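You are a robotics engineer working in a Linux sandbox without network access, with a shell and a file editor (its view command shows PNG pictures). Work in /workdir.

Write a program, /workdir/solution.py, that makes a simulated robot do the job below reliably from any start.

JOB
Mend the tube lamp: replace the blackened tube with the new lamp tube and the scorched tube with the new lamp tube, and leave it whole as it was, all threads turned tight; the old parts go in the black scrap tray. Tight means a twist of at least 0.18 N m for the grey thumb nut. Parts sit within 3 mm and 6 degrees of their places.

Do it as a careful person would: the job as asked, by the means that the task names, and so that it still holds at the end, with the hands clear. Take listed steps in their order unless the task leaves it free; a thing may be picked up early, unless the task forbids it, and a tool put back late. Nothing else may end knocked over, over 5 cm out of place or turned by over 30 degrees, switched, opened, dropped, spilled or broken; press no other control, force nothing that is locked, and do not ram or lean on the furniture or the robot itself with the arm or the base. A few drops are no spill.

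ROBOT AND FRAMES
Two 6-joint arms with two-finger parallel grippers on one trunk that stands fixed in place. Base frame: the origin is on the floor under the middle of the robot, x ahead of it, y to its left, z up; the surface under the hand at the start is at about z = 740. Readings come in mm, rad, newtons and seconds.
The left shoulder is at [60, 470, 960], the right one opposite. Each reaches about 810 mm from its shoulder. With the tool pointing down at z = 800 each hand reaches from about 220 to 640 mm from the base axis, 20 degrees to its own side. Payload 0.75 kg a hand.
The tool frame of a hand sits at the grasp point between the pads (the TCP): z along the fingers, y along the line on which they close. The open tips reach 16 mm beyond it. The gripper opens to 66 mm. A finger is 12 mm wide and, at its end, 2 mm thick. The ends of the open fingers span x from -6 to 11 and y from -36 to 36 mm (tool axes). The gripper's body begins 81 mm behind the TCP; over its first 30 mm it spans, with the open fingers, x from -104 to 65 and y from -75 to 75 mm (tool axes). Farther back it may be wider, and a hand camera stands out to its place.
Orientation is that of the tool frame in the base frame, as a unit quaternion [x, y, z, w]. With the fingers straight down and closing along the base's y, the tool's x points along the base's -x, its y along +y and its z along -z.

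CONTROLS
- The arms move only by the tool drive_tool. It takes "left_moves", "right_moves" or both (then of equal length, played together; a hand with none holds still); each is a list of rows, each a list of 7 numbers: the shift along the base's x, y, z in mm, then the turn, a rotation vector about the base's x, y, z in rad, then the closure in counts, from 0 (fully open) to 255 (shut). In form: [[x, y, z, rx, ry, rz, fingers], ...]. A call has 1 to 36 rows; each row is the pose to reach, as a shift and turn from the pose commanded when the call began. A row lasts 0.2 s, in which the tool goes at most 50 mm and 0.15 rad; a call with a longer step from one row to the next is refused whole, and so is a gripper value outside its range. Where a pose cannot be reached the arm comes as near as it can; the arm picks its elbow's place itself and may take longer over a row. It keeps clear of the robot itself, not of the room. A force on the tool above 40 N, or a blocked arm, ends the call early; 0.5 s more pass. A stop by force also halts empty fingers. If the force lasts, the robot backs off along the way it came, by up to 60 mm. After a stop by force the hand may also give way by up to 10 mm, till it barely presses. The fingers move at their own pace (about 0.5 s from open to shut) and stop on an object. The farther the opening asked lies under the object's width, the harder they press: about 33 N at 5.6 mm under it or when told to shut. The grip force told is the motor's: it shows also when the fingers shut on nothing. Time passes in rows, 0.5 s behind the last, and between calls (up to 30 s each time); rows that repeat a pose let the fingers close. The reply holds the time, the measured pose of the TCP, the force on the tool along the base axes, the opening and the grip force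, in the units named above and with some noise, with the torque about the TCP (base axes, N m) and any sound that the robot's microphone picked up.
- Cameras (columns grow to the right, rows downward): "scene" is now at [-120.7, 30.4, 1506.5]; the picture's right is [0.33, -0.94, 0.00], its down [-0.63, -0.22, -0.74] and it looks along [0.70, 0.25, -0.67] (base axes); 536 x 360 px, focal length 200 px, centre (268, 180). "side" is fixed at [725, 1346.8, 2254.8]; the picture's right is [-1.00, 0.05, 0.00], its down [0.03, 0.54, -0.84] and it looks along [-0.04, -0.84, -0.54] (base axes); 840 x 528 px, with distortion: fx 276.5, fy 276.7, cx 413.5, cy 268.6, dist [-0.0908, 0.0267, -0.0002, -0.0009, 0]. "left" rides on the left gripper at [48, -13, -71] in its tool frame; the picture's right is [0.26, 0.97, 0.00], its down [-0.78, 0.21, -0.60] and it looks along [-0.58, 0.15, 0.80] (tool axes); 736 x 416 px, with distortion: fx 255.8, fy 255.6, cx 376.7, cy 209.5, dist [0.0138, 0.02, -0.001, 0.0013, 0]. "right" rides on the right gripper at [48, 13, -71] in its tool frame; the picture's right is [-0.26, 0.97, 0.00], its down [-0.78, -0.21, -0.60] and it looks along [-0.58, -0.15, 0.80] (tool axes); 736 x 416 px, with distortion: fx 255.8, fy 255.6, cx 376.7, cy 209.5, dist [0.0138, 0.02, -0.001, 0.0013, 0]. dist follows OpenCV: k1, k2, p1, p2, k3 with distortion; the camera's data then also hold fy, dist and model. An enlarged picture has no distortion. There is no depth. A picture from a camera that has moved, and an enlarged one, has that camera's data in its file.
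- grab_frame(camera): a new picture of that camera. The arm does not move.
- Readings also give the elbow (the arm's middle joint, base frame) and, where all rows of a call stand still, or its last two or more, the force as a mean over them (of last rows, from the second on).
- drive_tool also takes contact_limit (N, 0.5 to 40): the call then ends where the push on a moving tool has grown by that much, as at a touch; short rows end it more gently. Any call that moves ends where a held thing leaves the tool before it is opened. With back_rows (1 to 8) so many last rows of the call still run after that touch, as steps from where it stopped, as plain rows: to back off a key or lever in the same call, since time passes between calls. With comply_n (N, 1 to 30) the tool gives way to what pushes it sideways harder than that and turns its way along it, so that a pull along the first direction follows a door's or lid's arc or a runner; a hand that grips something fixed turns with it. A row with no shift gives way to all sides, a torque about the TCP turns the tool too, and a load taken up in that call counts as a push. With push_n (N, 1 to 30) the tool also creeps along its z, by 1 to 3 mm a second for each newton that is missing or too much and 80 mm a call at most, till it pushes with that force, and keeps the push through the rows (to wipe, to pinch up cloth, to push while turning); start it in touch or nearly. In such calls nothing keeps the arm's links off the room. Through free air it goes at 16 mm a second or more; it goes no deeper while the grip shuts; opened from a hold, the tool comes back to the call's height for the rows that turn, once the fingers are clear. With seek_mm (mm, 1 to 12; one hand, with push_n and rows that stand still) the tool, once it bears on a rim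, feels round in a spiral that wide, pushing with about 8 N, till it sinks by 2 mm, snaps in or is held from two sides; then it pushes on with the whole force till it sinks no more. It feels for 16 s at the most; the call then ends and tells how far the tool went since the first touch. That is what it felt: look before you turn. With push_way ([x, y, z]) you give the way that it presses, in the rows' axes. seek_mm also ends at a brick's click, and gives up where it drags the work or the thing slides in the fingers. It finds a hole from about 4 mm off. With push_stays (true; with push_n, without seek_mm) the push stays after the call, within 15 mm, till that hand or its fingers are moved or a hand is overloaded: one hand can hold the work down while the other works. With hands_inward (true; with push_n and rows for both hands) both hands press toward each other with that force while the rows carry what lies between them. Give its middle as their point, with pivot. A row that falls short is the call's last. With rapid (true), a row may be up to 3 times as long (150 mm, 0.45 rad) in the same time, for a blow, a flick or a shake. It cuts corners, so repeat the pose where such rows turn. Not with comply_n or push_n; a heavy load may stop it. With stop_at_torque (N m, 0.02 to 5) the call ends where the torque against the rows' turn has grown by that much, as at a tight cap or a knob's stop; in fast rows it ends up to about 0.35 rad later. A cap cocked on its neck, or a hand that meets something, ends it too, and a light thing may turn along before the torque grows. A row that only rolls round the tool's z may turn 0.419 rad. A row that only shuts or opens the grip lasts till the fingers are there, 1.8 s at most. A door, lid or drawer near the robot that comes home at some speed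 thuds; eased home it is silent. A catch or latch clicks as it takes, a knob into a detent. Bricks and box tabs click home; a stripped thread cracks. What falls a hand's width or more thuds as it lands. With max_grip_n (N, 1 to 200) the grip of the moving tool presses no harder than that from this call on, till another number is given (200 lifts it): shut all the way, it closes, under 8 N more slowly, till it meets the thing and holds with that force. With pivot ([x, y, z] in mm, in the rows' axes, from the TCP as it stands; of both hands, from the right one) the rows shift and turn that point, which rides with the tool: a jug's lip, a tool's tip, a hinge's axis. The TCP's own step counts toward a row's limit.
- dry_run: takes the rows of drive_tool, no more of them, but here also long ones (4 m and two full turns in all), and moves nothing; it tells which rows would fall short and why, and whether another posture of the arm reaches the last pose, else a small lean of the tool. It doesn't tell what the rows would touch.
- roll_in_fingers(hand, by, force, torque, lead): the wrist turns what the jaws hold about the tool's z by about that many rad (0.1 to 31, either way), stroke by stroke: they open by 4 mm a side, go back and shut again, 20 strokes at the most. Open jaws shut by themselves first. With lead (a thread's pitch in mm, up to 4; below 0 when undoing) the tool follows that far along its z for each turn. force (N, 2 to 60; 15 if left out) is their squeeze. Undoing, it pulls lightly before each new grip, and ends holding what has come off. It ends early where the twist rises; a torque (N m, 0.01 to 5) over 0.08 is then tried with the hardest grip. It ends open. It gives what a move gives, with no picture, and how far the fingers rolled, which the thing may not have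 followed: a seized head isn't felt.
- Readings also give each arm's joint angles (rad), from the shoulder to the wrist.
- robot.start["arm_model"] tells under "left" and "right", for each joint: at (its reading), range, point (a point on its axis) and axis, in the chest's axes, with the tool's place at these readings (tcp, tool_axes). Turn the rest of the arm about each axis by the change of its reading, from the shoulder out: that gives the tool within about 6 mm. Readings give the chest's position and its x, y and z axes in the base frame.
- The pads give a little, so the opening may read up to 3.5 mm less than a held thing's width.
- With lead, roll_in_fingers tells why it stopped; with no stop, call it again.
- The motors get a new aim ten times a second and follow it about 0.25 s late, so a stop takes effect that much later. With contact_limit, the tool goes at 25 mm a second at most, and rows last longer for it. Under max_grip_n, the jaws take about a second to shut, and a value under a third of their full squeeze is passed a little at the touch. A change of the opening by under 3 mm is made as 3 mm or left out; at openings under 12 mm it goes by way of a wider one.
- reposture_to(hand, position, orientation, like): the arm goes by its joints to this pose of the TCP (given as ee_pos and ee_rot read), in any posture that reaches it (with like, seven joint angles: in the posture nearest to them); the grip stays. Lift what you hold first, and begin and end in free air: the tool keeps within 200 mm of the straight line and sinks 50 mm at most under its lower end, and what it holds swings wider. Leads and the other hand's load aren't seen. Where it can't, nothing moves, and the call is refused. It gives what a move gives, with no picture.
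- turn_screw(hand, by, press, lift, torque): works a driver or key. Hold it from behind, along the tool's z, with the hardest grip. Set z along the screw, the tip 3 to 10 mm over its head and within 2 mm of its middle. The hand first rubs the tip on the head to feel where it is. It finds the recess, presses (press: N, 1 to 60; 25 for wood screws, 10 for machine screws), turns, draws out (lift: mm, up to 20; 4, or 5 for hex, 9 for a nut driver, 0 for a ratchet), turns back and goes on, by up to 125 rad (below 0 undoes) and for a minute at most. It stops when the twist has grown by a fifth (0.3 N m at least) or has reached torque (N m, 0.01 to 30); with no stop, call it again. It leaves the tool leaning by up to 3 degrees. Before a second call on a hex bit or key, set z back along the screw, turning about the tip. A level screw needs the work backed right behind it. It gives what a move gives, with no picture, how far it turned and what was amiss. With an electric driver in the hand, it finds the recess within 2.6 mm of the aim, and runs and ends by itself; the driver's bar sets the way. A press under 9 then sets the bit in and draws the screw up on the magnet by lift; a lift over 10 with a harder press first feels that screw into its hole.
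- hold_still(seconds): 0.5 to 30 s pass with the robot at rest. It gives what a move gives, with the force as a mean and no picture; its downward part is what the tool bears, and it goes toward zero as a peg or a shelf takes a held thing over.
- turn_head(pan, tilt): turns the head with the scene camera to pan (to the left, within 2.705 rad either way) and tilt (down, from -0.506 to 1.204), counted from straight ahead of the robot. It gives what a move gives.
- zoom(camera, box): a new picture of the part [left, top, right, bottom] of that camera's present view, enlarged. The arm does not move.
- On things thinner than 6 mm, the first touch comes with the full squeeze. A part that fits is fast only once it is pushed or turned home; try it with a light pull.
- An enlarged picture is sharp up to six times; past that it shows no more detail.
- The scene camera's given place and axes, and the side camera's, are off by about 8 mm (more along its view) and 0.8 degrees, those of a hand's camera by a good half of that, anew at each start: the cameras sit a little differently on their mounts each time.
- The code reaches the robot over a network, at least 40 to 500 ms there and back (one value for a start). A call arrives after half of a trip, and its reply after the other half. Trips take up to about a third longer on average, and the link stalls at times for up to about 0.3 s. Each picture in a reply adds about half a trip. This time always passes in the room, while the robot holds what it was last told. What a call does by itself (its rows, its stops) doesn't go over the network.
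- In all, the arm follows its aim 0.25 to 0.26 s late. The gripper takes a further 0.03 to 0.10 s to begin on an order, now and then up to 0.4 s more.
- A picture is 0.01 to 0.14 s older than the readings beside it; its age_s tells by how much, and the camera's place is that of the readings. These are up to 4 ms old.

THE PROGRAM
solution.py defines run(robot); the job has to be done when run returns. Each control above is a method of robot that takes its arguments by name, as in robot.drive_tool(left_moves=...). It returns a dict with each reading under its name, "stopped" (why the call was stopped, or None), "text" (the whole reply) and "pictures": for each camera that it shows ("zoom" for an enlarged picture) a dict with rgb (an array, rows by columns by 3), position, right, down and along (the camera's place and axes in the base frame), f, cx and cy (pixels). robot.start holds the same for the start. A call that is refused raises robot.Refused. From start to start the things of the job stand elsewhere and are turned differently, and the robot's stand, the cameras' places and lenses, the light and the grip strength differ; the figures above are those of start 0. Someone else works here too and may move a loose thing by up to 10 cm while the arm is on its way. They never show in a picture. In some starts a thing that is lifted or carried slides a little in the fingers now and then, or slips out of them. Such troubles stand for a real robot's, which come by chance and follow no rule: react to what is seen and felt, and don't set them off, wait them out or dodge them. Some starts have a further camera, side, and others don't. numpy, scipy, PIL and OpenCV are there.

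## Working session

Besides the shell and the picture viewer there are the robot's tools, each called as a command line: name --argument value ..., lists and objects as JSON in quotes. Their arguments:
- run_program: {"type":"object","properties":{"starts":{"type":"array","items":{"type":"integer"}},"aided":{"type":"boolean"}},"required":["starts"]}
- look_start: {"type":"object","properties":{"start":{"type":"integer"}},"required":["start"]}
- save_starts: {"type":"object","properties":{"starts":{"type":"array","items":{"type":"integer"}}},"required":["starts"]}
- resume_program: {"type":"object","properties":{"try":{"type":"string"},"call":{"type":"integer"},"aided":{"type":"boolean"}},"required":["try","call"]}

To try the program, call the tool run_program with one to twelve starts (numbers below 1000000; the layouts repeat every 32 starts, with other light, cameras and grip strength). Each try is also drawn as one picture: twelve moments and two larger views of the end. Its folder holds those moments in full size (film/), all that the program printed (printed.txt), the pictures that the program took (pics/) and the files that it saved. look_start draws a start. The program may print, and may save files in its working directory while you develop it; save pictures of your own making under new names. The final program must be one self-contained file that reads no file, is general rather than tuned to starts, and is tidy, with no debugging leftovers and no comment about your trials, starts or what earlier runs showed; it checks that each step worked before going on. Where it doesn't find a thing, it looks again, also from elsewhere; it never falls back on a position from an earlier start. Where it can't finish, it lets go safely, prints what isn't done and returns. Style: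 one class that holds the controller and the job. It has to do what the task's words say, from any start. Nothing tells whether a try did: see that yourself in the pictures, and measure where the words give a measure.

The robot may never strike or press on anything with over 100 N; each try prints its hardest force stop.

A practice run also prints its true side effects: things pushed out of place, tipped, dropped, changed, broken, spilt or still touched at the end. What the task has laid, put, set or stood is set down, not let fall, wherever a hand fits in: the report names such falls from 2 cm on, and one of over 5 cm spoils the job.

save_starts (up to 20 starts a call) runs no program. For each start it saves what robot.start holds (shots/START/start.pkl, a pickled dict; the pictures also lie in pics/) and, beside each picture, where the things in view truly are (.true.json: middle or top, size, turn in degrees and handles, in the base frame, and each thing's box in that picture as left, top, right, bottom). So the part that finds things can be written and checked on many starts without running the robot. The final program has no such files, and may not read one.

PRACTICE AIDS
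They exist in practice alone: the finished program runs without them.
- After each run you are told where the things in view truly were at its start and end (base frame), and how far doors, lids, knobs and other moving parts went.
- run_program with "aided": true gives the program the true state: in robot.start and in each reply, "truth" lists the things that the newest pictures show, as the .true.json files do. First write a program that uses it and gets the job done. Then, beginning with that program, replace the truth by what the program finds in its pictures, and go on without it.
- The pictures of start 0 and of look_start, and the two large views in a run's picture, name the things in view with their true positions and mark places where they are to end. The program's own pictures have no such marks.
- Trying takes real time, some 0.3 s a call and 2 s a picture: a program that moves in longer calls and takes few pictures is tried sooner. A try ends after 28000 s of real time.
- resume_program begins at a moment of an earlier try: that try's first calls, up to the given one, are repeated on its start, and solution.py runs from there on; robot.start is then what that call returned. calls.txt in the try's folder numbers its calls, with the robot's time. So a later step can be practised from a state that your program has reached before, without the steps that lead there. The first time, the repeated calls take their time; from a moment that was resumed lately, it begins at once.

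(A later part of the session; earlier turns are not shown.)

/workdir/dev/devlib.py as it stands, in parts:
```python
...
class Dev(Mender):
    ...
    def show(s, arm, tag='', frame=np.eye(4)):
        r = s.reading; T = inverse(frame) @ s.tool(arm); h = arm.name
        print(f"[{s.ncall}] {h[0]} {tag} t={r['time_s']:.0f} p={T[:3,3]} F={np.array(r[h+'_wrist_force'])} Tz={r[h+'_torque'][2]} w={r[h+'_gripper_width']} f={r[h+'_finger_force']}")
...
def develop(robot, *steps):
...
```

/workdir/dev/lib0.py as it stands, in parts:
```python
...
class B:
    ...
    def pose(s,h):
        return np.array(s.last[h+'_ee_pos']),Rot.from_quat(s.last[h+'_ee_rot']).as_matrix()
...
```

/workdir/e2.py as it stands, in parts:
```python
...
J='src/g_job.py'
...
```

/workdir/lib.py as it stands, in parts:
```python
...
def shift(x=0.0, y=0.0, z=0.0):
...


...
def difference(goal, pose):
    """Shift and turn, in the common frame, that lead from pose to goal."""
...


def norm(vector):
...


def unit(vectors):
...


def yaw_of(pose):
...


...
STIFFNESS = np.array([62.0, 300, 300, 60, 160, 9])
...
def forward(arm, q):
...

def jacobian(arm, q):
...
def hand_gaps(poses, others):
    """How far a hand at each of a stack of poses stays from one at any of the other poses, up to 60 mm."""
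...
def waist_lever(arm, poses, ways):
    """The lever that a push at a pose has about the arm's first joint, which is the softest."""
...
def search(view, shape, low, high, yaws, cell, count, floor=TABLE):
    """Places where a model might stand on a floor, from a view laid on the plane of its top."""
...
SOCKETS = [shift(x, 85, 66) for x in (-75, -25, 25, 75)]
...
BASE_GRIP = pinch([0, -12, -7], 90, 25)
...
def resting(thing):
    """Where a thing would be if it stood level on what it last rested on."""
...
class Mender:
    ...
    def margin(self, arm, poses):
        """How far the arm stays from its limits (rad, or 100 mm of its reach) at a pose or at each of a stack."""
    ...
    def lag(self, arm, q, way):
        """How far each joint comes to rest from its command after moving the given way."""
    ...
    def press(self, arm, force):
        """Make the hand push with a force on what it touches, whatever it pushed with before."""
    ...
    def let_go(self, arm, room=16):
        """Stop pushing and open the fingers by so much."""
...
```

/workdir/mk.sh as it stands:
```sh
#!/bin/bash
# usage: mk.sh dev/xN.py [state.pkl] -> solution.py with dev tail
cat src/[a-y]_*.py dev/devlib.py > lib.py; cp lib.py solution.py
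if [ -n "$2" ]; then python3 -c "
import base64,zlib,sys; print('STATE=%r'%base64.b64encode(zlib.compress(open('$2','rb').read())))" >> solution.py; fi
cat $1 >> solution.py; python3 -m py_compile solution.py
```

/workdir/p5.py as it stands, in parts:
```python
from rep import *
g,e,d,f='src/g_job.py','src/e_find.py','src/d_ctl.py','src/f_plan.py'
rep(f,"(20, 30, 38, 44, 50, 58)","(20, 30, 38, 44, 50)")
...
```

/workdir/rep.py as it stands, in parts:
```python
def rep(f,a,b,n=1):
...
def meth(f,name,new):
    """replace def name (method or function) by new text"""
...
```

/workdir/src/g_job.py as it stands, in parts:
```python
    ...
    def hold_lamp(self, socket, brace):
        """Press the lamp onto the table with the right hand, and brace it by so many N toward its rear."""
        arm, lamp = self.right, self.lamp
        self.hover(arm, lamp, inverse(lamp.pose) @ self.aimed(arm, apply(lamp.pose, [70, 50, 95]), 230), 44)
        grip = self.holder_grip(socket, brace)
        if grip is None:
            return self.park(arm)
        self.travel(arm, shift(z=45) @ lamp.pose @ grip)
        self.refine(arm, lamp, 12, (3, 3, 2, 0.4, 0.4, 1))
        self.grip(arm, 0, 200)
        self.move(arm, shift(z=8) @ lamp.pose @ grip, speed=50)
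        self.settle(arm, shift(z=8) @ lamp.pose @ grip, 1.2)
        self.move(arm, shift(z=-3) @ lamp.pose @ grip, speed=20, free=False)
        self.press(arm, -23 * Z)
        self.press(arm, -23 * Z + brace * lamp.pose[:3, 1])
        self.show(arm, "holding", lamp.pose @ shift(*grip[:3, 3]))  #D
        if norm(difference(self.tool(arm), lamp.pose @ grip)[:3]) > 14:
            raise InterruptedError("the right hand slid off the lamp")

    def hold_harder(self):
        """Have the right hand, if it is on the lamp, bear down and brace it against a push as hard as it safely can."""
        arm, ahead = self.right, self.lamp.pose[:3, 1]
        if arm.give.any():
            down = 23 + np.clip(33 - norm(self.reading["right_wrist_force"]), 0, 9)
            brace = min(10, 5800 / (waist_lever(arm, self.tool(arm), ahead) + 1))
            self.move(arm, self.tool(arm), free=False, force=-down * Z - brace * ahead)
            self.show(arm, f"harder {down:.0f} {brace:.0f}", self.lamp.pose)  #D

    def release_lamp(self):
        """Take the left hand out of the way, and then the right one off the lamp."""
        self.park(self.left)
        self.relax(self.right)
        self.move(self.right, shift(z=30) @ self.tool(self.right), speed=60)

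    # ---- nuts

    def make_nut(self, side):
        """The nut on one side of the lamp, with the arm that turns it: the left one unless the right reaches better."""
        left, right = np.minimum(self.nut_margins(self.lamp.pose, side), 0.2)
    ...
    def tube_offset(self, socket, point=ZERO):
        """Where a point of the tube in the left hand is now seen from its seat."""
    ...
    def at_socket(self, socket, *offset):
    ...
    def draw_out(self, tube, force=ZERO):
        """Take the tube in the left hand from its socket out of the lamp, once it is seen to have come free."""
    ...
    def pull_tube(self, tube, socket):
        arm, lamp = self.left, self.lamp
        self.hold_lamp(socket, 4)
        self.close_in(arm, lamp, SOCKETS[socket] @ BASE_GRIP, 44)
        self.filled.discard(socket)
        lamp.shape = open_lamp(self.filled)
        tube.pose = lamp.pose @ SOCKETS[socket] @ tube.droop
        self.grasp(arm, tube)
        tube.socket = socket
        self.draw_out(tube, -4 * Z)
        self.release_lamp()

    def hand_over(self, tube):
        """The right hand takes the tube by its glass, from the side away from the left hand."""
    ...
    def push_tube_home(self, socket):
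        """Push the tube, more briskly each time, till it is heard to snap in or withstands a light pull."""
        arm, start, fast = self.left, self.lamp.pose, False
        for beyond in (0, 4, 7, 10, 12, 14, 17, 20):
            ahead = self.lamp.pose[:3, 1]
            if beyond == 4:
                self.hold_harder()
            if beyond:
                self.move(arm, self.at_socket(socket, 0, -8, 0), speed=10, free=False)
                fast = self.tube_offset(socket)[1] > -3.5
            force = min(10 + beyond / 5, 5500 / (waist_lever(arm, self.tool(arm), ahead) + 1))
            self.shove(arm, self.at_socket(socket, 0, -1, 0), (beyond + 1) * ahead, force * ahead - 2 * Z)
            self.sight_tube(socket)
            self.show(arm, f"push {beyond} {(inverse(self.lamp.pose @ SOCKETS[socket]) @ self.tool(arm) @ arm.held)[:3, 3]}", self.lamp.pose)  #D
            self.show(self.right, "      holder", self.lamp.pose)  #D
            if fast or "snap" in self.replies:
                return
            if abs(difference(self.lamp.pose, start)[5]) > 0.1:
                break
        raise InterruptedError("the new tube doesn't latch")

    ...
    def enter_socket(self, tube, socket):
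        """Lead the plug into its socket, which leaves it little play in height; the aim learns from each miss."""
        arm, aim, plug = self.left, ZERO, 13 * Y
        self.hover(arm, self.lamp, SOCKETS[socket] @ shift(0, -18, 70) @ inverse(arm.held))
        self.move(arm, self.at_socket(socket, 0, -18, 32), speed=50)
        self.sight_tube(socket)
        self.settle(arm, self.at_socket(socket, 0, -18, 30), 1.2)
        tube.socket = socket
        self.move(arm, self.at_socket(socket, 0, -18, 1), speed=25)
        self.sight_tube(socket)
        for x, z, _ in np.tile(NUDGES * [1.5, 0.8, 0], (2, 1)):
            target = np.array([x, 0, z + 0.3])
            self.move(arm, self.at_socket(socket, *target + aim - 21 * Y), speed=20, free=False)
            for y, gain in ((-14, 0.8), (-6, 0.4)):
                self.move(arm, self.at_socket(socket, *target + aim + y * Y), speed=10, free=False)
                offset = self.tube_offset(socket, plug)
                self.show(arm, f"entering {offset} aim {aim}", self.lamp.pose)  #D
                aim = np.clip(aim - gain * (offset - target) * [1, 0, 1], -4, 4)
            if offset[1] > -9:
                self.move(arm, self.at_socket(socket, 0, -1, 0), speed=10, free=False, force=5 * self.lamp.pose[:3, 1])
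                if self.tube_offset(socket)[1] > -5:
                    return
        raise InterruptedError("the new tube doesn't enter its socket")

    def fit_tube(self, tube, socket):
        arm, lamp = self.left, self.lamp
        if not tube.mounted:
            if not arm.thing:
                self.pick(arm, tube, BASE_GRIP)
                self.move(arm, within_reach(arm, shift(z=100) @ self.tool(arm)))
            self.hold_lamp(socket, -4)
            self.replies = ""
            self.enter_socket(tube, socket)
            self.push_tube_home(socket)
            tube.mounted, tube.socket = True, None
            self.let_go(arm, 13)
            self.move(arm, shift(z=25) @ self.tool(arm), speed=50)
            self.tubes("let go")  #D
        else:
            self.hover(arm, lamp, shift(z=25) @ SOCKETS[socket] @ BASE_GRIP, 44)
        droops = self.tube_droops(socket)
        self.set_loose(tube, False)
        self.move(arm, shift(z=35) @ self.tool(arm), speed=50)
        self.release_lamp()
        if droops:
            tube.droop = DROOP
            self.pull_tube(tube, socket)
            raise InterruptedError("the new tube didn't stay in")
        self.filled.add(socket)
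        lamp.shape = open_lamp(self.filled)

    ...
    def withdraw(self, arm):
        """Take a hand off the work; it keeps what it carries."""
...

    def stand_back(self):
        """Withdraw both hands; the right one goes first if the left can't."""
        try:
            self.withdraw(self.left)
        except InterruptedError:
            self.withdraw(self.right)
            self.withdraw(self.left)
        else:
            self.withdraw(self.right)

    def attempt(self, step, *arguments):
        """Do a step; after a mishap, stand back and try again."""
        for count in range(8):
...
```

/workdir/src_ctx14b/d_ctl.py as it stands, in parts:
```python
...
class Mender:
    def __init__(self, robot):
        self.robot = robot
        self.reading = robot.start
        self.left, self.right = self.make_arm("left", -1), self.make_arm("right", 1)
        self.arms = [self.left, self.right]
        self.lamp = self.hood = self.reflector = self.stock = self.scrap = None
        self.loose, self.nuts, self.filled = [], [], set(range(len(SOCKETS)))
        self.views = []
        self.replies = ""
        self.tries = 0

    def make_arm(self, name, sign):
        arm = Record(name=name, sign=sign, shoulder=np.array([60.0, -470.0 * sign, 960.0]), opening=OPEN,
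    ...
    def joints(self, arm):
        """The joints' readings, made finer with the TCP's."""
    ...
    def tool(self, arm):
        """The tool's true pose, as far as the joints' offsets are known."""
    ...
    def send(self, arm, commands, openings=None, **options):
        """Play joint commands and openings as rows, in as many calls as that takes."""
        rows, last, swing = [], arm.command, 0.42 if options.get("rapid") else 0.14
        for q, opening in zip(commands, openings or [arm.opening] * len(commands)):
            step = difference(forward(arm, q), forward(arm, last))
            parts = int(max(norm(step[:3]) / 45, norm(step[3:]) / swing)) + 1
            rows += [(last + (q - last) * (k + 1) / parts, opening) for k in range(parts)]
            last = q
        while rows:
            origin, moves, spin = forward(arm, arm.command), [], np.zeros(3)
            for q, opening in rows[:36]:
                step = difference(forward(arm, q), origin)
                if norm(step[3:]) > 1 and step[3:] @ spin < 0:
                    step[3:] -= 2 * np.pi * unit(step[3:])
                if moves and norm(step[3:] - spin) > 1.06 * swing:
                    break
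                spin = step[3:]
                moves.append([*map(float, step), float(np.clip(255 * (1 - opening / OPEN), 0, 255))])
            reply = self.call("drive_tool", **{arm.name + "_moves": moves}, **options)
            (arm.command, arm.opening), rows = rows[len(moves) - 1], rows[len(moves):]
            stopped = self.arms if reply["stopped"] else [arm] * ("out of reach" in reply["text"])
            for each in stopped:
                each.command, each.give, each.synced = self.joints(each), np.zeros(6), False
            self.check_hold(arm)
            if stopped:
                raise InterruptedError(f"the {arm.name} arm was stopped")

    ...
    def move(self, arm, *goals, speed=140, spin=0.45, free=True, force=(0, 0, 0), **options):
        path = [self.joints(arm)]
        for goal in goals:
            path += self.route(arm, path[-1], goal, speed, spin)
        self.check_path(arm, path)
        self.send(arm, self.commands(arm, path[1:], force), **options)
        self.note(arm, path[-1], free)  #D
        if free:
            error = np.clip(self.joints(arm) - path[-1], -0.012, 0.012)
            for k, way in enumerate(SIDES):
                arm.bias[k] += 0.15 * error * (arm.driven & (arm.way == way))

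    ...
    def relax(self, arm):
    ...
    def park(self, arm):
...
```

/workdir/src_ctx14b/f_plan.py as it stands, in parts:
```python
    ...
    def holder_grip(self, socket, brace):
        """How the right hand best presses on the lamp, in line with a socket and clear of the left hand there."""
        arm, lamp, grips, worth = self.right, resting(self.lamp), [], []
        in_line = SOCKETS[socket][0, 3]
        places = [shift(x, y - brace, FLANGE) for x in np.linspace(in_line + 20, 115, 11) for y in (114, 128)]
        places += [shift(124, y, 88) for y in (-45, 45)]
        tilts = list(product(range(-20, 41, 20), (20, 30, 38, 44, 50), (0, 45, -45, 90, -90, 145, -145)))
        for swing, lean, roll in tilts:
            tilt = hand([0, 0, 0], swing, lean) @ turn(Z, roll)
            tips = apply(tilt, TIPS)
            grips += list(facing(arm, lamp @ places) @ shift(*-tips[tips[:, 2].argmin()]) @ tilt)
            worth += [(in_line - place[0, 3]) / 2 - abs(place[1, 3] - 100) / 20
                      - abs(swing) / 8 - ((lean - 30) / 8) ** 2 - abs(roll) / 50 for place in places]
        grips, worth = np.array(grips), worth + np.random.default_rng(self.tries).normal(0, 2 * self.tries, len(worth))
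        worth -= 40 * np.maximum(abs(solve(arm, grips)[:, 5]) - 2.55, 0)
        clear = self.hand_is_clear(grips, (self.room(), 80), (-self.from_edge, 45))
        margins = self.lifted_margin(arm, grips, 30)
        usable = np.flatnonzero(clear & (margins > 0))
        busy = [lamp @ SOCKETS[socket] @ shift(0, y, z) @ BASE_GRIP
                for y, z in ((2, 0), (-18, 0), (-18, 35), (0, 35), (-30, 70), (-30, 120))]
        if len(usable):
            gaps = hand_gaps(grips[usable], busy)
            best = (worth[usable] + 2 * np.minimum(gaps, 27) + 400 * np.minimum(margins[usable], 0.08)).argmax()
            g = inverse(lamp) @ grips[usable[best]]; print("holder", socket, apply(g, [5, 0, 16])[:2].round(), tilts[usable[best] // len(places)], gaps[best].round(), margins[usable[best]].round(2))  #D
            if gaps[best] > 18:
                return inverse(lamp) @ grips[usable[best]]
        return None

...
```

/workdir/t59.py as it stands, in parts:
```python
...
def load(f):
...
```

```bash
cd /workdir && cat > t82.py <<'EOF'
import glob,re,sys
for f in sorted(glob.glob(sys.argv[1])):
    cur=[];out=[]
    for l in open(f):
        m=re.search(r'entering \[(.*?)\].*F=\[(.*?)\]',l)
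        if m: cur.append([float(x) for x in m.group(1).split()]+[float(m.group(2).split()[2])])
        elif cur and (' push 0' in l or l.startswith('Trying')):
            out.append(cur); cur=[]
    for c in out:
        s=' '.join('(%.1f>%.1f %.1f %.1f F%.0f)'%(a[2],*b) for a,b in zip(c[::2],c[1::2]))
        if len(c)>2: print(f[5:8]+f[14:17],s[:200])
        else: print('ONE',c[1][2])
EOF
python3 t82.py 'runs/0[45]*_start*/out.txt' > v/ent.txt; grep -v ONE v/ent.txt; grep ONE v/ent.txt | awk '{print $2}' | sort -n | uniq -c | awk '{printf "%s:%s ",$2,$1}'; grep -n "def tube_edges" -A16 src/c_models.py
```

```text
040160 (1.0>0.5 -10.2 -0.1 F9) (-0.7>-0.4 -9.9 -0.3 F7) (1.6>-0.5 -6.0 0.1 F1)
040165 (0.5>1.0 -10.1 -0.1 F6) (0.1>-0.8 -7.1 0.2 F2)
040168 (-0.4>-0.1 -10.3 0.2 F5) (0.4>-0.9 -8.8 0.6 F9)
040172 (0.5>0.9 -10.4 -0.5 F7) (-1.3>0.0 -7.4 0.2 F0)
040173 (0.1>0.7 -9.8 0.4 F8) (0.0>0.8 -10.6 0.1 F9) (0.3>-0.3 -6.7 0.6 F2)
040175 (0.5>1.0 -10.4 -0.3 F4) (-0.3>-0.0 -7.3 0.1 F2)
040176 (-0.2>-0.6 -10.6 -0.6 F7) (0.1>-0.7 -6.8 0.4 F1)
040177 (1.6>0.6 -10.1 -0.7 F13) (-2.3>-1.2 -8.2 0.0 F1)
040179 (-0.7>0.3 -10.5 -0.6 F7) (0.5>0.5 -6.7 0.5 F1)
042185 (-0.4>-0.3 -9.9 -0.7 F9) (1.1>1.6 -5.5 -0.3 F1)
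042190 (0.6>0.5 -9.1 -0.3 F6) (0.2>1.4 -9.4 -0.1 F5) (0.6>0.1 -9.0 -0.3 F4) (-0.4>1.0 -9.1 -0.1 F4) (1.7>2.8 -9.0 -0.1 F3) (0.1>-1.4 -9.3 -0.0 F4) (-0.6>0.9 -8.5 -0.0 F5) (0.7>0.8 -5.9 0.1 F0)
042191 (-0.4>0.0 -10.4 0.2 F7) (0.0>0.7 -7.2 0.4 F2)
042193 (0.6>-1.6 -9.8 -0.3 F7) (0.2>1.2 -11.1 -0.8 F5) (1.1>-2.5 -8.0 -0.0 F0) (-0.6>0.0 -12.3 -2.0 F8) (1.9>0.7 -10.1 0.0 F7) (-0.2>-2.9 -10.1 -0.0 F8) (0.6>-1.7 -7.7 0.4 F2)
042199 (-0.3>-0.3 -13.8 -0.6 F12) (1.0>0.4 -5.8 1.3 F3)
042211 (0.2>0.2 -9.7 -0.1 F5) (0.1>0.1 -7.4 0.4 F2)
044200 (0.1>0.5 -11.1 0.6 F9) (0.3>0.4 -11.3 0.9 F12) (1.0>0.4 -6.1 1.1 F0)
044201 (0.7>0.2 -11.3 -1.2 F7) (-0.2>1.5 -10.0 -0.1 F6) (-0.8>-0.1 -8.5 0.4 F0) (1.7>0.7 -6.0 -0.3 F1)
044202 (6.3>-6.1 -29.3 10.7 F4) (9.8>-8.3 -42.1 10.7 F5) (3.2>-13.2 -58.6 5.3 F4) (13.7>-14.9 -73.5 2.2 F3)
044203 (-0.2>0.6 -10.0 0.1 F5) (0.1>-0.4 -10.5 -0.5 F7) (1.2>0.3 -6.7 0.7 F-0)
044203 (-0.7>0.3 -10.8 0.1 F7) (0.5>0.2 -10.8 0.1 F9) (1.4>-0.6 -6.6 0.6 F0)
044213 (0.1>-0.9 -11.1 -0.7 F11) (1.2>0.6 -11.5 -0.4 F12) (0.5>-0.2 -7.6 0.7 F0)
044214 (-0.8>0.3 -9.6 0.0 F6) (0.7>0.1 -9.4 0.1 F5) (0.6>0.1 -7.9 0.5 F-0)
044225 (-0.0>1.7 -10.2 0.1 F6) (-1.2>-0.4 -7.2 0.6 F1)
044243 (-0.6>0.2 -13.6 -5.7 F3) (2.1>0.6 -11.4 0.1 F8) (0.5>-0.6 -13.6 -1.0 F7) (0.6>1.1 -14.2 -4.2 F5) (1.5>0.2 -8.0 1.1 F1)
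050262 (0.8>0.2 -9.7 -0.3 F5) (-0.2>-0.0 -9.7 -0.3 F6) (1.3>-0.0 -7.9 0.2 F0) (-0.6>0.0 -9.6 -0.1 F5) (-0.5>2.4 -8.0 0.4 F1)
050285 (-0.1>1.1 -11.3 -0.3 F6) (-0.5>-0.2 -10.6 0.0 F7) (1.7>-1.3 -7.4 0.5 F1)
055202 (-0.4>0.7 -14.4 -0.5 F12) (0.5>-0.1 -13.1 0.1 F12) (-0.3>-0.5 -7.4 1.6 F1)
055202 (-3.0>1.1 -12.0 -3.9 F2) (0.8>0.4 -11.7 0.9 F1) (1.8>1.9 -7.8 0.6 F1)
055203 (-0.7>0.2 -7.9 -0.2 F2) (-0.1>-0.4 -7.3 0.0 F-0)
055203 (-0.3>0.1 -10.7 -0.1 F7) (0.1>-0.3 -7.2 0.6 F1)
055213 (-0.5>1.0 -8.4 -0.1 F1) (1.8>0.6 -6.5 0.0 F2)
055259 (-0.3>-0.1 -10.4 0.1 F7) (-0.2>0.6 -8.1 0.6 F3)
055274 (0.0>1.0 -10.1 -0.7 F5) (0.3>-0.8 -7.1 0.2 F0)
055276 (0.1>0.5 -9.9 -0.5 F6) (-0.2>0.1 -9.4 -0.1 F4) (1.8>1.3 -9.6 -0.1 F4) (0.7>-1.2 -9.5 -0.1 F6) (-0.1>1.3 -9.6 -0.0 F6) (1.7>-0.9 -9.8 -0.3 F5) (-1.3>-0.0 -9.7 -0.1 F3) (0.0>0.2 -9.7 -0.0 F-0) (1.8>0.1 
055276 (0.7>1.8 -10.7 -0.4 F5) (0.2>-0.6 -10.4 -0.4 F4) (1.1>-1.6 -7.0 0.3 F0)
055279 (-0.1>-1.2 -12.7 -1.4 F10) (0.2>0.6 -6.5 0.3 F2)
055279 (-4.5>0.1 -13.9 -6.3 F2) (-1.4>-0.1 -13.9 -4.4 F5) (-0.2>-0.5 -13.5 -3.9 F4) (-1.5>-0.8 -13.5 -5.9 F4) (-0.7>1.1 -14.6 -4.8 F6) (-1.5>-0.9 -12.9 -4.6 F4) (-1.5>-0.8 -13.7 -5.3 F5) (-0.8>0.5 -13.7 -4.6
055279 (-2.6>-0.6 -14.4 -4.9 F6) (1.8>0.2 -7.7 0.3 F2)
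055279 (-6.1>0.6 -13.5 -5.8 F0) (-0.5>-0.9 -13.5 -4.3 F5) (0.6>0.3 -13.5 -4.1 F4) (-2.6>-0.6 -13.0 -4.2 F5) (-0.9>1.0 -14.2 -3.6 F5) (-1.0>-0.4 -13.4 -4.5 F6) (-0.6>-0.8 -13.0 -4.9 F6) (0.1>-0.7 -11.2 0.2 F7
055279 (-2.8>-0.4 -13.2 -4.7 F5) (1.4>0.1 -10.9 -0.3 F6) (1.1>0.4 -7.8 0.3 F1)
055279 (0.0>1.1 -10.1 -0.2 F7) (-0.0>-1.1 -11.3 -0.4 F7) (0.8>1.0 -10.0 -0.1 F6) (0.3>0.1 -11.0 -0.6 F9) (0.0>2.1 -10.1 -0.0 F7) (0.4>-2.6 -8.0 -0.1 F4) (-0.0>0.6 -8.4 -0.2 F2)
055280 (-0.2>0.8 -10.9 -0.1 F6) (1.0>0.3 -6.6 0.2 F1)
055284 (-2.9>1.4 -13.2 -3.1 F1) (3.1>-0.8 -7.0 0.5 F2)
-1.4:1 -0.4:1 -0.3:4 -0.2:1 -0.1:5 -0.0:2 0.0:4 0.1:14 0.2:12 0.3:9 0.4:5 0.6:1 0.7:1 1.0:1 1.2:1 94:def tube_edges(with_plug=False):
95-    """The tube, with the origin where its plug leaves its base and the plug along y."""
96-    base, plug = ([-16, -24, -10], [16, 0, 10]), ([-6.6, 0, -5.4], [6.6, 13, 5.4])
97-    edges = box_edges(*base, radius=3, pitch=2.7) + box_edges(*plug, pitch=2.7) * with_plug
98-    glass = []
99-    for x in (-7.2, 7.2):
100-        edges += [line([x, -26, 0], [x, -135, 0], [ZERO], 24, radius=6 * t, kind="outline") for t in SIDES]
101-        edges.append(line([x - 3, -137, 0], [x + 3, -137, 0], [-Y], 3, radius=3, kind="outline"))
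102-        glass.append(([x - 4.6, -138, -4.6], [x + 4.6, -24, 4.6]))
103-    return edges, [base, plug, *glass]
104-
105-
106-def reflector_edges():
107-    wide, deep, top = 112.8, 74.6, 84.5
108-    handle = [-25, -4, top], [25, 4, 98.9]
109-    edges = box_edges(*handle)
110-    for s in SIDES:
```

```bash
cd /workdir && cat t78.py; cat > t83.py <<'EOF'
from t59 import *
import io,contextlib
fs={}
for f in sorted(glob.glob('runs/0[45]*_start*/state_open_up.pkl')): fs[int(f.split('start')[1].split('/')[0])%32]=f
print(len(fs))
worst={}
for lay,f in sorted(fs.items()):
    m=load(f); m.tries=0; lamp=resting(m.lamp); s='%2d yaw %4.0f'%(lay,yaw_of(lamp))
    for socket in (0,2):
      for brace in (4,-4):
        o=io.StringIO()
        with contextlib.redirect_stdout(o): g=m.holder_grip(socket,brace)
        if brace<0 or g is None: s+=' | '+' '.join(o.getvalue()[7:].split())+(' NONE' if g is None else '')
        if g is None: continue
        here=lamp@g
        for y,z in ((0,0),(-18,70)):
          other=[lamp@SOCKETS[socket]@shift(0,y,z)@BASE_GRIP]
          back=-here[:3,2]; flat=unit(back*[1,1,0]); right=lamp[:3,0]; home=unit((m.right.shoulder-here[:3,3])*[1,1,0])
          for name,way in dict(up=Z,axis=back,axisr=unit(back+0.5*right),rightup=unit(right+0.6*Z),homeup=unit(home+0.6*Z),basey=unit(-Y+0.6*Z),basey1=unit(-Y+Z)).items():
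            path=np.array([shift(*d*way)@here for d in range(0,81,5)]); gp=hand_gaps(path,other)
            worst.setdefault(name,[]).append((gp.min()-gp[0],gp[-1],m.margin(m.right,path).min()))
    print(s)
for k,v in worst.items(): print(k,np.min(v,0).round(2).tolist())
EOF
cat > e1.py <<'EOF'
from rep import *
rep('src/f_plan.py',"tilts = list(product(range(-20, 41, 20), (20, 30, 38, 44, 50), (0, 45, -45, 90, -90, 145, -145)))","tilts = list(product(range(-20, 41, 20), (20, 30, 38, 44), (0, 45, -45, 90, -90, 145, -145)))")
EOF
python3 e1.py; ./mk.sh dev/all.py; ./py t83.py
```

```text
from t59 import *
import io,contextlib
seen=set()
for f in sorted(glob.glob('runs/0[45]*_start*/state_open_up.pkl'),reverse=True):
    st=int(f.split('start')[1].split('/')[0])
    if st%32 in seen: continue
    seen.add(st%32); m=load(f); o=io.StringIO()
    with contextlib.redirect_stdout(o):
        for b in (4,-4): m.holder_grip(2,b)
    r=[m.reach_margin(m.left,shift(z=l)@p@BASE_GRIP) for l in (0,45) for p in [m.stock.pose@s for s in SLOTS]+[m.lamp.pose@s for s in SOCKETS]]
    n=[m.reach_margin(t.arm,shift(z=l)@m.stud(t.arm,t.side)@NUT_GRIP) for l in (0,45) for t in m.nuts]
    print(st,st%32,o.getvalue().replace('\n',' ').replace('holder 2',''),'reach %.2f %.2f'%(min(r),min(n)))
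32
 0 yaw -108 | 0 [ 14. 138.] (20, 38, -90) 36.0 0.26 | 2 [ 88. 126.] (40, 44, 90) 26.0 0.43
 1 yaw -102 | 0 [ 14. 138.] (20, 38, -90) 29.0 0.2 | 2 [ 95. 126.] (40, 44, 90) 27.0 0.4
 2 yaw  -94 | 0 [ 28. 118.] (20, 44, 0) 29.0 0.08 | 2 [ 95. 126.] (40, 44, 90) 27.0 0.22
 3 yaw -118 | 0 [ -4. 138.] (20, 38, -90) 29.0 0.26 | 2 [ 89. 112.] (40, 44, 90) 27.0 0.4
 4 yaw -109 | 0 [ 11. 132.] (20, 44, 0) 27.0 0.13 | 2 [ 88. 126.] (40, 44, 90) 26.0 0.32
 5 yaw -105 | 0 [ -6. 132.] (40, 44, 0) 27.0 0.16 | 2 [ 95. 126.] (40, 44, 90) 27.0 0.49
 6 yaw -105 | 0 [ -3. 126.] (40, 38, 90) 27.0 0.14 | 2 [ 92. 134.] (40, 44, 45) 27.0 0.5
 7 yaw -118 | 0 [ -4. 138.] (20, 38, -90) 29.0 0.27 | 2 [ 89. 112.] (40, 44, 90) 27.0 0.42
 8 yaw -117 | 0 [ -4. 138.] (20, 38, -90) 30.0 0.4 | 2 [ 89. 112.] (40, 44, 90) 27.0 0.49
 9 yaw  -99 | 0 [ 28. 118.] (20, 44, 0) 29.0 0.14 | 2 [ 93. 138.] (40, 38, -90) 28.0 0.2
10 yaw -108 | 0 [ -4. 138.] (20, 38, -90) 26.0 0.31 | 2 [ 89. 112.] (40, 44, 90) 27.0 0.47
11 yaw -142 | 0 [ -5. 138.] (0, 38, -90) 30.0 0.24 | 2 [ 84. 133.] (20, 44, 45) 27.0 0.15
12 yaw -105 | 0 [ 14. 138.] (20, 38, -90) 29.0 0.25 | 2 [ 95. 126.] (40, 44, 90) 27.0 0.44
13 yaw -116 | 0 [ -4. 138.] (20, 38, -90) 29.0 0.25 | 2 [ 89. 112.] (40, 44, 90) 27.0 0.4
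14 yaw -102 | 0 [ 28. 118.] (20, 44, 0) 30.0 0.16 | 2 [ 95. 126.] (40, 44, 90) 28.0 0.27
15 yaw -105 | 0 [ 14. 138.] (20, 38, -90) 36.0 0.09 | 2 [ 88. 126.] (40, 44, 90) 26.0 0.35
16 yaw -128 | 0 [ -6. 131.] (20, 44, 0) 28.0 0.07 | 2 [ 82. 126.] (20, 44, 90) 26.0 0.21
17 yaw -109 | 0 [ 14. 138.] (20, 38, -90) 34.0 0.25 | 2 [ 92. 134.] (40, 44, 45) 29.0 0.42
18 yaw -105 | 0 [ -4. 138.] (20, 38, -90) 26.0 0.19 | 2 [ 89. 112.] (40, 44, 90) 27.0 0.46
19 yaw -117 | 0 [ -4. 138.] (20, 38, -90) 29.0 0.11 | 2 [ 89. 112.] (40, 44, 90) 27.0 0.44
20 yaw  -88 | 0 [ 28. 119.] (20, 44, 0) 26.0 0.08 | 2 [ 94. 138.] (40, 38, -90) 26.0 0.11
21 yaw -101 | 0 [ 14. 138.] (20, 38, -90) 35.0 0.27 | 2 [ 92. 134.] (40, 44, 45) 29.0 0.43
22 yaw -103 | 0 [ 14. 124.] (20, 38, -90) 25.0 0.13 | 2 [ 92. 134.] (40, 44, 45) 27.0 0.32
23 yaw -133 | 0 [ -2. 126.] (20, 38, 90) 28.0 0.33 | 2 [ 89. 112.] (20, 44, 90) 27.0 0.12
24 yaw -103 | 0 [ 13. 126.] (20, 38, 90) 27.0 0.09 | 2 [ 89. 112.] (40, 44, 90) 27.0 0.36
25 yaw -102 | 0 [ 27. 118.] (20, 38, 0) 28.0 0.09 | 2 [ 88. 126.] (40, 44, 90) 27.0 0.29
26 yaw -106 | 0 [ 14. 138.] (20, 38, -90) 28.0 0.26 | 2 [ 95. 126.] (40, 44, 90) 27.0 0.44
27 yaw -102 | 0 [ 14. 124.] (20, 38, -90) 24.0 0.17 | 2 [ 99. 134.] (40, 44, 45) 28.0 0.35
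28 yaw  -90 | 0 [ 28. 133.] (20, 38, 0) 27.0 0.13 | 2 [101. 126.] (40, 44, 90) 26.0 0.35
29 yaw -105 | 0 [ 28. 118.] (20, 44, 0) 34.0 0.14 | 2 [ 88. 126.] (40, 44, 90) 28.0 0.24
30 yaw  -98 | 0 [ 28. 133.] (20, 44, 0) 32.0 0.1 | 2 [ 94. 138.] (40, 38, -90) 26.0 0.2
31 yaw -109 | 0 [ -6. 131.] (40, 44, 0) 28.0 0.26 | 2 [ 92. 134.] (40, 44, 45) 28.0 0.5
up [-25.49, 26.67, -0.06]
axis [-1.06, 60.0, 0.09]
axisr [0.0, 60.0, 0.09]
rightup [-0.49, 60.0, 0.09]
homeup [-7.54, 40.28, 0.09]
basey [0.0, 60.0, 0.09]
basey1 [-0.37, 60.0, 0.09]
```

```bash
cd /workdir && cat > t84.py <<'EOF'
from t59 import *
for run in ('055_start279','055_start284','055_start202','055_start210','055_start259'):
    m=load(f'runs/{run}/state_survey.pkl'); M=pickle.load(open(f'runs/{run}/log.pkl','rb'))['moves']
    stops=[int(l.split('<')[1].split('>')[0]) for l in open(f'runs/{run}/out.txt') if '> stopped' in l]
    for a in m.arms: a.bias[:]=0
    E={'left':[],'right':[]}
    for e in M:
        arm=getattr(m,e['arm']); q=e['q']; J=jacobian(arm,q)
        w=np.r_[np.array(e['F'])/1000,e['T']]
        cmd=q-m.lag(arm,q,np.zeros(6))-J.T@w/STIFFNESS
        d=J@(cmd-e['cmd']); E[arm.name].append(np.r_[d[:3],np.degrees(d[3:])])
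        if any(0<e['n']-s<12 for s in stops): print('   after stop',e['n'],arm.name,e['free'],d[:3])
    for k,v in E.items(): print(run,k,np.median(v,0),np.percentile(abs(v-np.median(v,0)),90,axis=0))
EOF
./py t84.py
```

```text
   after stop 386 left False [1.5 1.6 2.3]
   after stop 389 left False [1.9 0.2 3. ]
   after stop 392 left False [ 8.  -0.8 20.2]
   after stop 393 left True [11.1 -0.1 22.4]
   after stop 394 left True [10.2  0.1 22.2]
   after stop 395 left True [ 8.3 -1.4 23.5]
   after stop 396 left True [ 5.  -1.2 17.8]
   after stop 566 left False [-0.5 -2.6  1.3]
   after stop 569 left False [ 6.1 -3.2 19.6]
   after stop 570 left True [ 8.  -1.8 18.8]
   after stop 571 left True [ 8.5 -0.2 18.2]
   after stop 572 left True [ 4.3 -6.5 19. ]
   after stop 573 left True [ 7.5 -3.3 19.9]
   after stop 574 left True [8.1 0.8 6.6]
   after stop 575 left False [7.1 0.1 6.6]
   after stop 576 left True [ 6.3 -1.   6.1]
   after stop 1173 left False [ 2.3 -1.   4.9]
   after stop 1174 left True [ 6.9 -0.2  7.2]
   after stop 1175 left jump [-6.   0.9 -6.4]
   after stop 1177 left True [-1.   0.7  0.5]
   after stop 1180 right False [ 0.4 -1.5  1. ]
   after stop 1181 right True [ 0.3 -1.2  1.1]
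   after stop 1201 left False [ 7.8  0.7 17.8]
   after stop 1202 left True [ 0.8  2.3 -0.4]
   after stop 1203 left jump [-2.6  1.9 -6.3]
   after stop 1204 left True [ -5.6   4.  -13.9]
   after stop 1207 left True [ 4.2 -2.6 13.8]
   after stop 1209 left True [0.8 3.5 0.4]
055_start279 left [ 0.8  0.2  5.4 -0.2 -0.4 -0. ] [ 6.8  5.2 15.8  1.5  1.8  0.7]
055_start279 right [ 1.4  0.   5.4  0.1 -0.3 -0.1] [ 7.9  7.9 13.6  1.7  1.3  1.3]
   after stop 496 left False [7.  5.9 3.4]
   after stop 499 left False [8.3 7.  1.9]
   after stop 502 left False [ 4.1 -8.7 17. ]
   after stop 503 left True [ 4.  -5.1 15. ]
   after stop 504 left True [ 2.6 -7.7 15.8]
   after stop 505 left True [ 3.5 -6.5 16.7]
   after stop 506 left True [ 2.9 -3.7 14.4]
055_start284 left [ 0.9  0.2  3.8 -0.1 -0.3 -0. ] [ 5.1  6.4 11.   1.4  1.3  0.8]
055_start284 right [-0.5  0.4  2.2 -0.1 -0.1  0.2] [12.   5.5 15.7  1.8  1.3  1.4]
   after stop 567 left False [5.8 0.6 0.1]
   after stop 570 left False [6.2 2.6 2.4]
   after stop 573 left False [ 7.2 -5.1 17.7]
   after stop 574 left True [ 6.8 -6.5 19.2]
   after stop 575 left True [ 5.5 -5.7 16.4]
   after stop 576 left True [ 2.6 -6.  13.9]
   after stop 577 left True [ -0.2 -13.6  18.8]
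055_start202 left [ 0.4 -0.1  4.5 -0.2 -0.4  0.1] [ 5.1  6.  12.   1.7  1.2  0.7]
055_start202 right [ 0.4 -0.1  5.   0.1 -0.4 -0. ] [ 6.3  6.2 12.6  1.5  1.2  1.2]
   after stop 386 left False [ 4.5 -0.5  0.9]
   after stop 387 left True [ 4.7 -0.5  1.7]
   after stop 388 left jump [-0.   1.3 -2.5]
   after stop 389 left True [-0.4  0.1  0.7]
   after stop 392 right False [3.5 2.1 8.8]
   after stop 393 right True [-0.2  5.7  8.3]
   after stop 394 right jump [-15.    7.3 -14.7]
055_start210 left [ 0.9 -0.1  4.4 -0.1 -0.3 -0. ] [3.6 4.1 9.4 1.1 1.  0.6]
055_start210 right [ 0.8  0.3  5.5  0.1 -0.5  0. ] [ 6.7  6.4 11.7  1.6  1.2  1. ]
055_start259 left [ 0.7  0.   4.9 -0.2 -0.4  0. ] [ 4.7  6.6 12.8  1.5  1.3  0.9]
055_start259 right [ 1.1 -0.1  5.4  0.2 -0.5  0.1] [ 4.2  5.7 11.9  1.3  1.2  0.9]
```

```bash
cd /workdir && cat > t84.py <<'EOF'
from t59 import *
for f in sorted(glob.glob('runs/0[45]*_start*/out.txt')):
    run=f.split('/')[1]
    stops=[(int(l.split('<')[1].split('>')[0]),l.split('>')[1][15:60]) for l in open(f) if '> stopped' in l]
    if not stops: continue
    try: m=load(f'runs/{run}/state_survey.pkl')
    except: continue
    M=pickle.load(open(f'runs/{run}/log.pkl','rb'))['moves']
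    for s,t in stops[:3]:
        print(run,s,t)
        for name in ('left','right'):
            arm=getattr(m,name); o=''
            for e in [e for e in M if e['arm']==name and e['n']>s][:5]:
                d=difference(forward(arm,e['q']),forward(arm,e['goal'])); o+=' %d%s[%.0f %.0f %.0f]'%(e['n']-s,str(e['free'])[0],*d[:3])
            print('    ',name[0],o)
EOF
./py t84.py | tail -48
```

```text
044_start210 602  19 (right hand): the held thing left the too
     l  3F[1 0 3] 4T[0 0 0] 5j[-0 0 -0] 6T[0 -0 1] 25F[-1 -0 -0]
     r  9F[2 2 13] 10T[0 -0 0] 11j[-1 -1 -1] 12T[0 1 -0] 13T[-2 1 1]
044_start215 203  10 (left hand): the held thing left the tool
     l  3F[2 -3 14] 4T[2 -4 13] 5j[-2 2 -10] 6T[1 -2 -3] 13T[1 -1 -0]
     r  9F[1 -0 2] 10T[0 -0 0] 11j[0 -0 0] 12T[0 1 0] 39T[1 -1 -1]
044_start219 876  3 (right hand): the held thing left the tool
     l  24T[0 0 0] 25j[0 -0 -0] 26T[-0 -1 -0] 29T[-0 1 0] 31T[1 0 1]
     r  3F[2 3 11] 4T[2 3 11] 5j[-0 -1 -2] 7T[0 -1 -3] 10T[-1 -0 -1]
044_start220 415  8 (left hand): the force on the tool passed 
     l  7F[-4 5 -13] 8T[-4 3 -12] 9j[0 1 -0] 10T[-3 1 -7] 25F[-2 -1 -4]
     r  3F[3 3 19] 4T[2 2 17] 5j[0 -1 -2] 6T[-2 -1 1] 11T[-0 -0 -1]
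044_start220 526  36 (left hand): the force on the tool passed
     l 
     r  1T[0 0 0] 2j[-0 0 -0] 3T[-1 1 -0]
044_start243 689  15 (left hand): the held thing left the tool
     l  3F[3 -2 9] 4T[3 -1 9] 5j[-0 0 -0] 6T[-1 -1 -2] 9T[1 -0 2]
     r  24T[-0 -0 0] 25j[-0 0 -1] 26T[-0 2 1] 29T[0 1 0] 31T[-0 0 1]
050_start260 601  11 (left hand): the force on the tool passed
     l  1F[2 -2 2] 8T[4 -1 -6] 9j[-1 1 -0] 10T[1 1 0] 12T[1 0 1]
     r  4F[1 -0 1] 5T[0 0 0] 6j[-0 0 0] 7T[-1 -0 0] 166F[-1 0 -2]
050_start260 781  8 (left hand): the held thing left the tool;
     l  3F[3 -2 8] 4T[3 -1 8] 5j[-0 1 1] 6T[-1 -0 -1] 9T[-1 -0 0]
     r  25T[0 -0 0] 26j[-0 0 -0] 27T[0 0 2] 30T[-0 -0 -1] 32T[-1 -0 -1]
055_start202 566  5 (right hand): the force on the tool passed
     l  1F[7 -0 0] 4F[3 -4 9] 7F[0 1 3] 8T[3 -4 8] 9T[3 -4 8]
     r  19F[4 3 13] 20T[3 3 12] 21j[-1 -1 -2] 22T[-1 1 0] 23T[1 -0 0]
055_start210 383  16 (right hand): the force on the tool passe
     l  3F[4 -1 3] 4T[-0 0 0] 5j[-2 -0 1] 6T[-0 -1 -1] 14T[-1 0 -0]
     r  9F[3 4 17] 10T[3 4 18] 11j[-2 -3 -14] 13T[-1 0 -0] 21T[0 0 -1]
055_start276 929  15 (left hand): the held thing left the tool
     l  3F[2 -3 9] 4T[1 -3 11] 5j[-0 -1 -1] 6T[-1 -2 -1] 9T[-1 -1 1]
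     r 
055_start279 385  3 (right hand): the force on the tool passed
     l  1F[4 -1 10] 4F[5 -3 13] 7F[5 -2 12] 8T[4 -2 10] 9T[2 -1 8]
     r  21F[3 1 12] 22T[3 2 11] 23j[-1 -1 -3] 24T[-0 1 -1] 25T[-1 -0 -1]
055_start279 565  4 (right hand): the force on the tool passed
     l  1F[3 -2 7] 4F[3 -1 6] 5T[3 -1 7] 6T[3 -1 6] 7T[3 -1 6]
     r  16F[3 1 12] 17T[2 2 12] 18j[-1 -2 -7] 19T[-1 0 -1] 20T[0 -1 -1]
055_start279 1170  4 (left hand): the held thing left the tool;
     l  3F[2 -2 12] 4T[1 -3 14] 5j[-1 2 -3] 7T[-3 0 -1] 14T[-0 0 -0]
     r  10F[1 -0 1] 11T[0 -0 0] 12j[0 0 0] 13T[1 0 1]
055_start280 720  7 (left hand): the held thing left the tool;
     l  3F[3 -2 3] 4T[4 -2 3] 5j[-1 1 1] 6T[0 1 -3] 9T[0 -2 -0]
     r  105F[1 -0 3] 106T[0 0 0] 107j[-0 0 -0] 108T[0 -1 1]
055_start284 495  3 (right hand): the force on the tool passed
     l  1F[3 -2 11] 4F[3 -3 10] 7F[1 -1 5] 8T[1 -2 6] 9T[0 -1 5]
     r  19F[3 2 12] 20T[2 2 11] 21j[-0 -1 -2] 22T[0 0 -1] 23T[-1 -0 -2]
```

```bash
cd /workdir && cat > e1.py <<'EOF'
from rep import *
D,G='src/d_ctl.py','src/g_job.py'
rep(D,'''                each.command, each.give, each.synced = self.joints(each), np.zeros(6), False
''','''                each.command = self.joints(each) - self.lag(each, self.joints(each), 0)
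                each.give, each.synced = np.zeros(6), False
''')
rep(D,"        if free:\n","        if free and arm.synced:\n")
rep(D,"        self.tries = 0\n","        self.tries = 0\n        self.holding_lamp = False\n")
rep(G,'''        self.move(arm, shift(z=-3) @ lamp.pose @ grip, speed=20, free=False)
''','''        self.holding_lamp = True
        self.move(arm, shift(z=-3) @ lamp.pose @ grip, speed=20, free=False)
''')
meth(G,'hold_harder','''
    def hold_harder(self):
        """Have the right hand, if it is on the lamp, bear down more and brace it against a push."""
        arm, ahead = self.right, self.lamp.pose[:3, 1]
        if self.holding_lamp:
            brace = min(8.5, 5800 / (waist_lever(arm, self.tool(arm), ahead) + 1))
            self.move(arm, self.tool(arm), free=False, force=-26 * Z - brace * ahead)
            self.show(arm, f"harder 26 {brace:.0f}", self.lamp.pose)  #D
''')
meth(G,'release_lamp','''
    def release_lamp(self):
        """Take the right hand off the lamp, backward and away from the left one."""
        arm = self.right
        if self.holding_lamp:
            self.relax(arm)
            here = self.tool(arm)
            self.move(arm, shift(*80 * unit(0.5 * self.lamp.pose[:3, 0] - here[:3, 2])) @ here, speed=60)
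            self.holding_lamp = False
''')
rep(G,'''        self.draw_out(tube, -4 * Z)
        self.release_lamp()
''','''        self.draw_out(tube, -4 * Z)
        self.release_lamp()
        self.park(arm)
''')
rep(G,'''            self.let_go(arm, 13)
            self.move(arm, shift(z=25)''','''            self.let_go(arm, 13)
            self.release_lamp()
            self.move(arm, shift(z=25)''')
rep(G,'''        self.move(arm, shift(z=35) @ self.tool(arm), speed=50)
        self.release_lamp()
''','''        self.move(arm, shift(z=35) @ self.tool(arm), speed=50)
        self.park(arm)
''')
rep(G,'''            if beyond == 4:
                self.hold_harder()
''','''            if norm(difference(self.lamp.pose @ SOCKETS[socket], start @ SOCKETS[socket])[:2]) > 1.5:
                self.hold_harder()
''')
meth(G,'stand_back','''
    def stand_back(self):
        """Withdraw both hands; the right one goes first if the left can't."""
        rest = [self.right]
        try:
            self.withdraw(self.left)
        except InterruptedError:
            rest.append(self.left)
        self.release_lamp()
        for arm in rest:
            self.withdraw(arm)
''')
rep(G,'''                aim = np.clip(aim - gain * (offset - target) * [1, 0, 1], -4, 4)
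            if offset[1] > -9:
''','''                aim = np.clip(aim - gain * (offset - target) * [1, 0, 1], -4, 4)
            if offset[1] < -9 and offset[2] < 0.5:
                self.move(arm, self.at_socket(socket, *target + aim - 7 * Y), speed=10, free=False, force=6 * Z)
                offset = self.tube_offset(socket, plug)
                self.show(arm, f"raised {offset}", self.lamp.pose)  #D
            if offset[1] > -9:
''')
EOF
python3 e1.py; grep -n "def enter_socket" -A32 src/g_job.py; python3 t52.py 'runs/055_start*/out.txt' | cut -c1-200; grep -h CHECKPOINT runs/055_start276/out.txt | head -6; cat dev/x72.py
```

```text
565:    def enter_socket(self, tube, socket):
566-        """Lead the plug into its socket, which leaves it little play in height; the aim learns from each miss."""
567-        arm, aim, plug = self.left, ZERO, 13 * Y
568-        self.hover(arm, self.lamp, SOCKETS[socket] @ shift(0, -18, 70) @ inverse(arm.held))
569-        self.move(arm, self.at_socket(socket, 0, -18, 32), speed=50)
570-        self.sight_tube(socket)
571-        self.settle(arm, self.at_socket(socket, 0, -18, 30), 1.2)
572-        tube.socket = socket
573-        self.move(arm, self.at_socket(socket, 0, -18, 1), speed=25)
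574-        self.sight_tube(socket)
575-        for x, z, _ in np.tile(NUDGES * [1.5, 0.8, 0], (2, 1)):
576-            target = np.array([x, 0, z + 0.3])
577-            self.move(arm, self.at_socket(socket, *target + aim - 21 * Y), speed=20, free=False)
578-            for y, gain in ((-14, 0.8), (-6, 0.4)):
579-                self.move(arm, self.at_socket(socket, *target + aim + y * Y), speed=10, free=False)
580-                offset = self.tube_offset(socket, plug)
581-                self.show(arm, f"entering {offset} aim {aim}", self.lamp.pose)  #D
582-                aim = np.clip(aim - gain * (offset - target) * [1, 0, 1], -4, 4)
583-            if offset[1] < -9 and offset[2] < 0.5:
584-                self.move(arm, self.at_socket(socket, *target + aim - 7 * Y), speed=10, free=False, force=6 * Z)
585-                offset = self.tube_offset(socket, plug)
586-                self.show(arm, f"raised {offset}", self.lamp.pose)  #D
587-            if offset[1] > -9:
588-                self.move(arm, self.at_socket(socket, 0, -1, 0), speed=10, free=False, force=5 * self.lamp.pose[:3, 1])
589-                if self.tube_offset(socket)[1] > -5:
590-                    return
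591-        raise InterruptedError("the new tube doesn't enter its socket")
592-
593-    def fit_tube(self, tube, socket):
594-        arm, lamp = self.left, self.lamp
595-        if not tube.mounted:
596-            if not arm.thing:
597-                self.pick(arm, tube, BASE_GRIP)
055_start202 SNAP 0:-0.7/18N | 0:-1.2/16N 4:-1.4/18N 0:-1.8/16N 4:-1.7/15N SNAP 7:-0.7/11N | |
055_start203 0:0.1/14N 4:-0.5/13N SNAP 7:0.3/11N | 0:-2.4/17N 4:-2.3/16N SNAP 7:-1.3/13N
055_start210 0:-1.3/16N SNAP 4:-0.3/18N | | 0:-1.6/15N SNAP 4:-1.6/18N | |
055_start213 SNAP 0:-0.5/16N | 0:-1.1/17N SNAP 4:-0.3/16N | |
055_start258 SNAP 0:-0.3/15N | 0:-1.1/17N 4:-1.5/17N SNAP 7:-0.8/21N |
055_start259 0:-1.8/17N 4:-1.8/21N SNAP 7:-0.5/12N | 0:-1.5/18N SNAP 4:-0.7/9N |
055_start262 0:-1.0/15N 4:-1.1/15N SNAP 7:0.1/14N | 0:-1.2/21N 4:-1.5/18N 7:-0.8/11N SNAP 10:-1.8/13N |
055_start274 0:-1.0/15N SNAP 4:-0.2/18N | 0:-1.2/16N SNAP 4:-0.4/16N | |
055_start276 SNAP 0:-0.3/16N | 0:-1.3/15N SNAP 4:-0.3/15N |
055_start279 0:-1.4/15N 0:-1.5/22N 0:-1.6/17N SNAP 4:-0.9/20N | SNAP 0:-0.8/22N |
055_start280 0:-1.3/14N 4:-1.1/18N SNAP 7:-0.4/16N | 0:-1.4/14N SNAP 4:-0.5/15N |
055_start284 0:-0.8/16N SNAP 4:-0.1/18N | 0:-1.8/16N 0:-1.8/21N SNAP 4:-0.8/21N |
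CHECKPOINT survey 60 101.9
CHECKPOINT map_table 60 101.9
CHECKPOINT arrange_bench 79 150.9
CHECKPOINT nuts 208 424.4
CHECKPOINT open_up 246 501.9
CHECKPOINT black 481 897.5
def run(robot):
    def fresh(m):
        for nut in m.nuts: nut.shape = nut_model()
    develop(robot, fresh, 'change_tubes', 'close_up')
```

```bash
cd /workdir && cat > dev/x77.py <<'EOF'
def run(robot):
    enter, push, n = Mender.enter_socket, Mender.push_tube_home, [0, 0]
    def many(s, tube, socket):
        while n[0] < 9:
            n[0] += 1; enter(s, tube, socket); print('ENTERED'); s.draw_out(tube)
        enter(s, tube, socket)
    def stop(s, socket):
        n[1] += 1
        if n[1] == 1: s.press(s.right, -46 * Z)
        push(s, socket)
    Mender.enter_socket, Mender.push_tube_home = many, stop
    develop(robot, 'change_tubes')
EOF
./mk.sh dev/x77.py runs/055_start276/state_open_up.pkl
```

```text
(no output)
```

resume_program --try "055_start276" --call 246 --aided true

```text
start 276: the program ran to its end; ended at 1387 s after 532 calls; force stops 1, the hardest at 43 N; side effects: none; picture: runs/056_start276/film.png
truly, at the start (base frame, mm): tube lamp middle [439.0, 368.0, 799.0], turned -83.0 degrees; lamp hood middle [407.0, 364.0, 851.0], turned -83.0 degrees; lamp tube middle [438.0, 634.0, 762.0], turned -87.0 degrees; lamp tube middle [441.0, 576.0, 762.0], turned -87.0 degrees; grey thumb nut middle [393.0, 485.0, 855.0], turned -83.0 degrees; grey thumb nut middle [421.0, 243.0, 855.0], turned -83.0 degrees; black scrap tray top [448.0, -126.0, 744.0], turned -119.0 degrees
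truly, at the end (base frame, mm): tube lamp middle [369.0, 167.0, 799.0], turned -88.0 degrees; lamp reflector middle [355.0, 421.0, 784.0], turned 0.0 degrees; lamp hood middle [353.0, 421.0, 763.0], turned -1.0 degrees; lamp tube middle [356.0, 242.0, 806.0], turned -88.0 degrees; lamp tube middle [357.0, 192.0, 806.0], turned -88.0 degrees; lamp tube middle [359.0, 142.0, 806.0], turned -88.0 degrees; lamp tube middle [360.0, 92.0, 806.0], turned -88.0 degrees; grey thumb nut middle [333.0, 730.0, 747.0], turned -16.0 degrees; grey thumb nut middle [413.0, 730.0, 747.0], turned -6.0 degrees; blackened tube middle [465.0, -106.0, 753.0], turned 61.0 degrees; scorched tube middle [442.0, -144.0, 753.0], turned 61.0 degrees; black scrap tray top [448.0, -126.0, 744.0], turned -119.0 degrees; blue tube tray middle [443.0, 605.0, 752.0], turned -87.0 degrees
truly, parts that move: pink mailer left inner wall turns from 90 (shut) to 0 (open) degrees: 0 at the start, 0 to 0 on the way, 0 at the end
```

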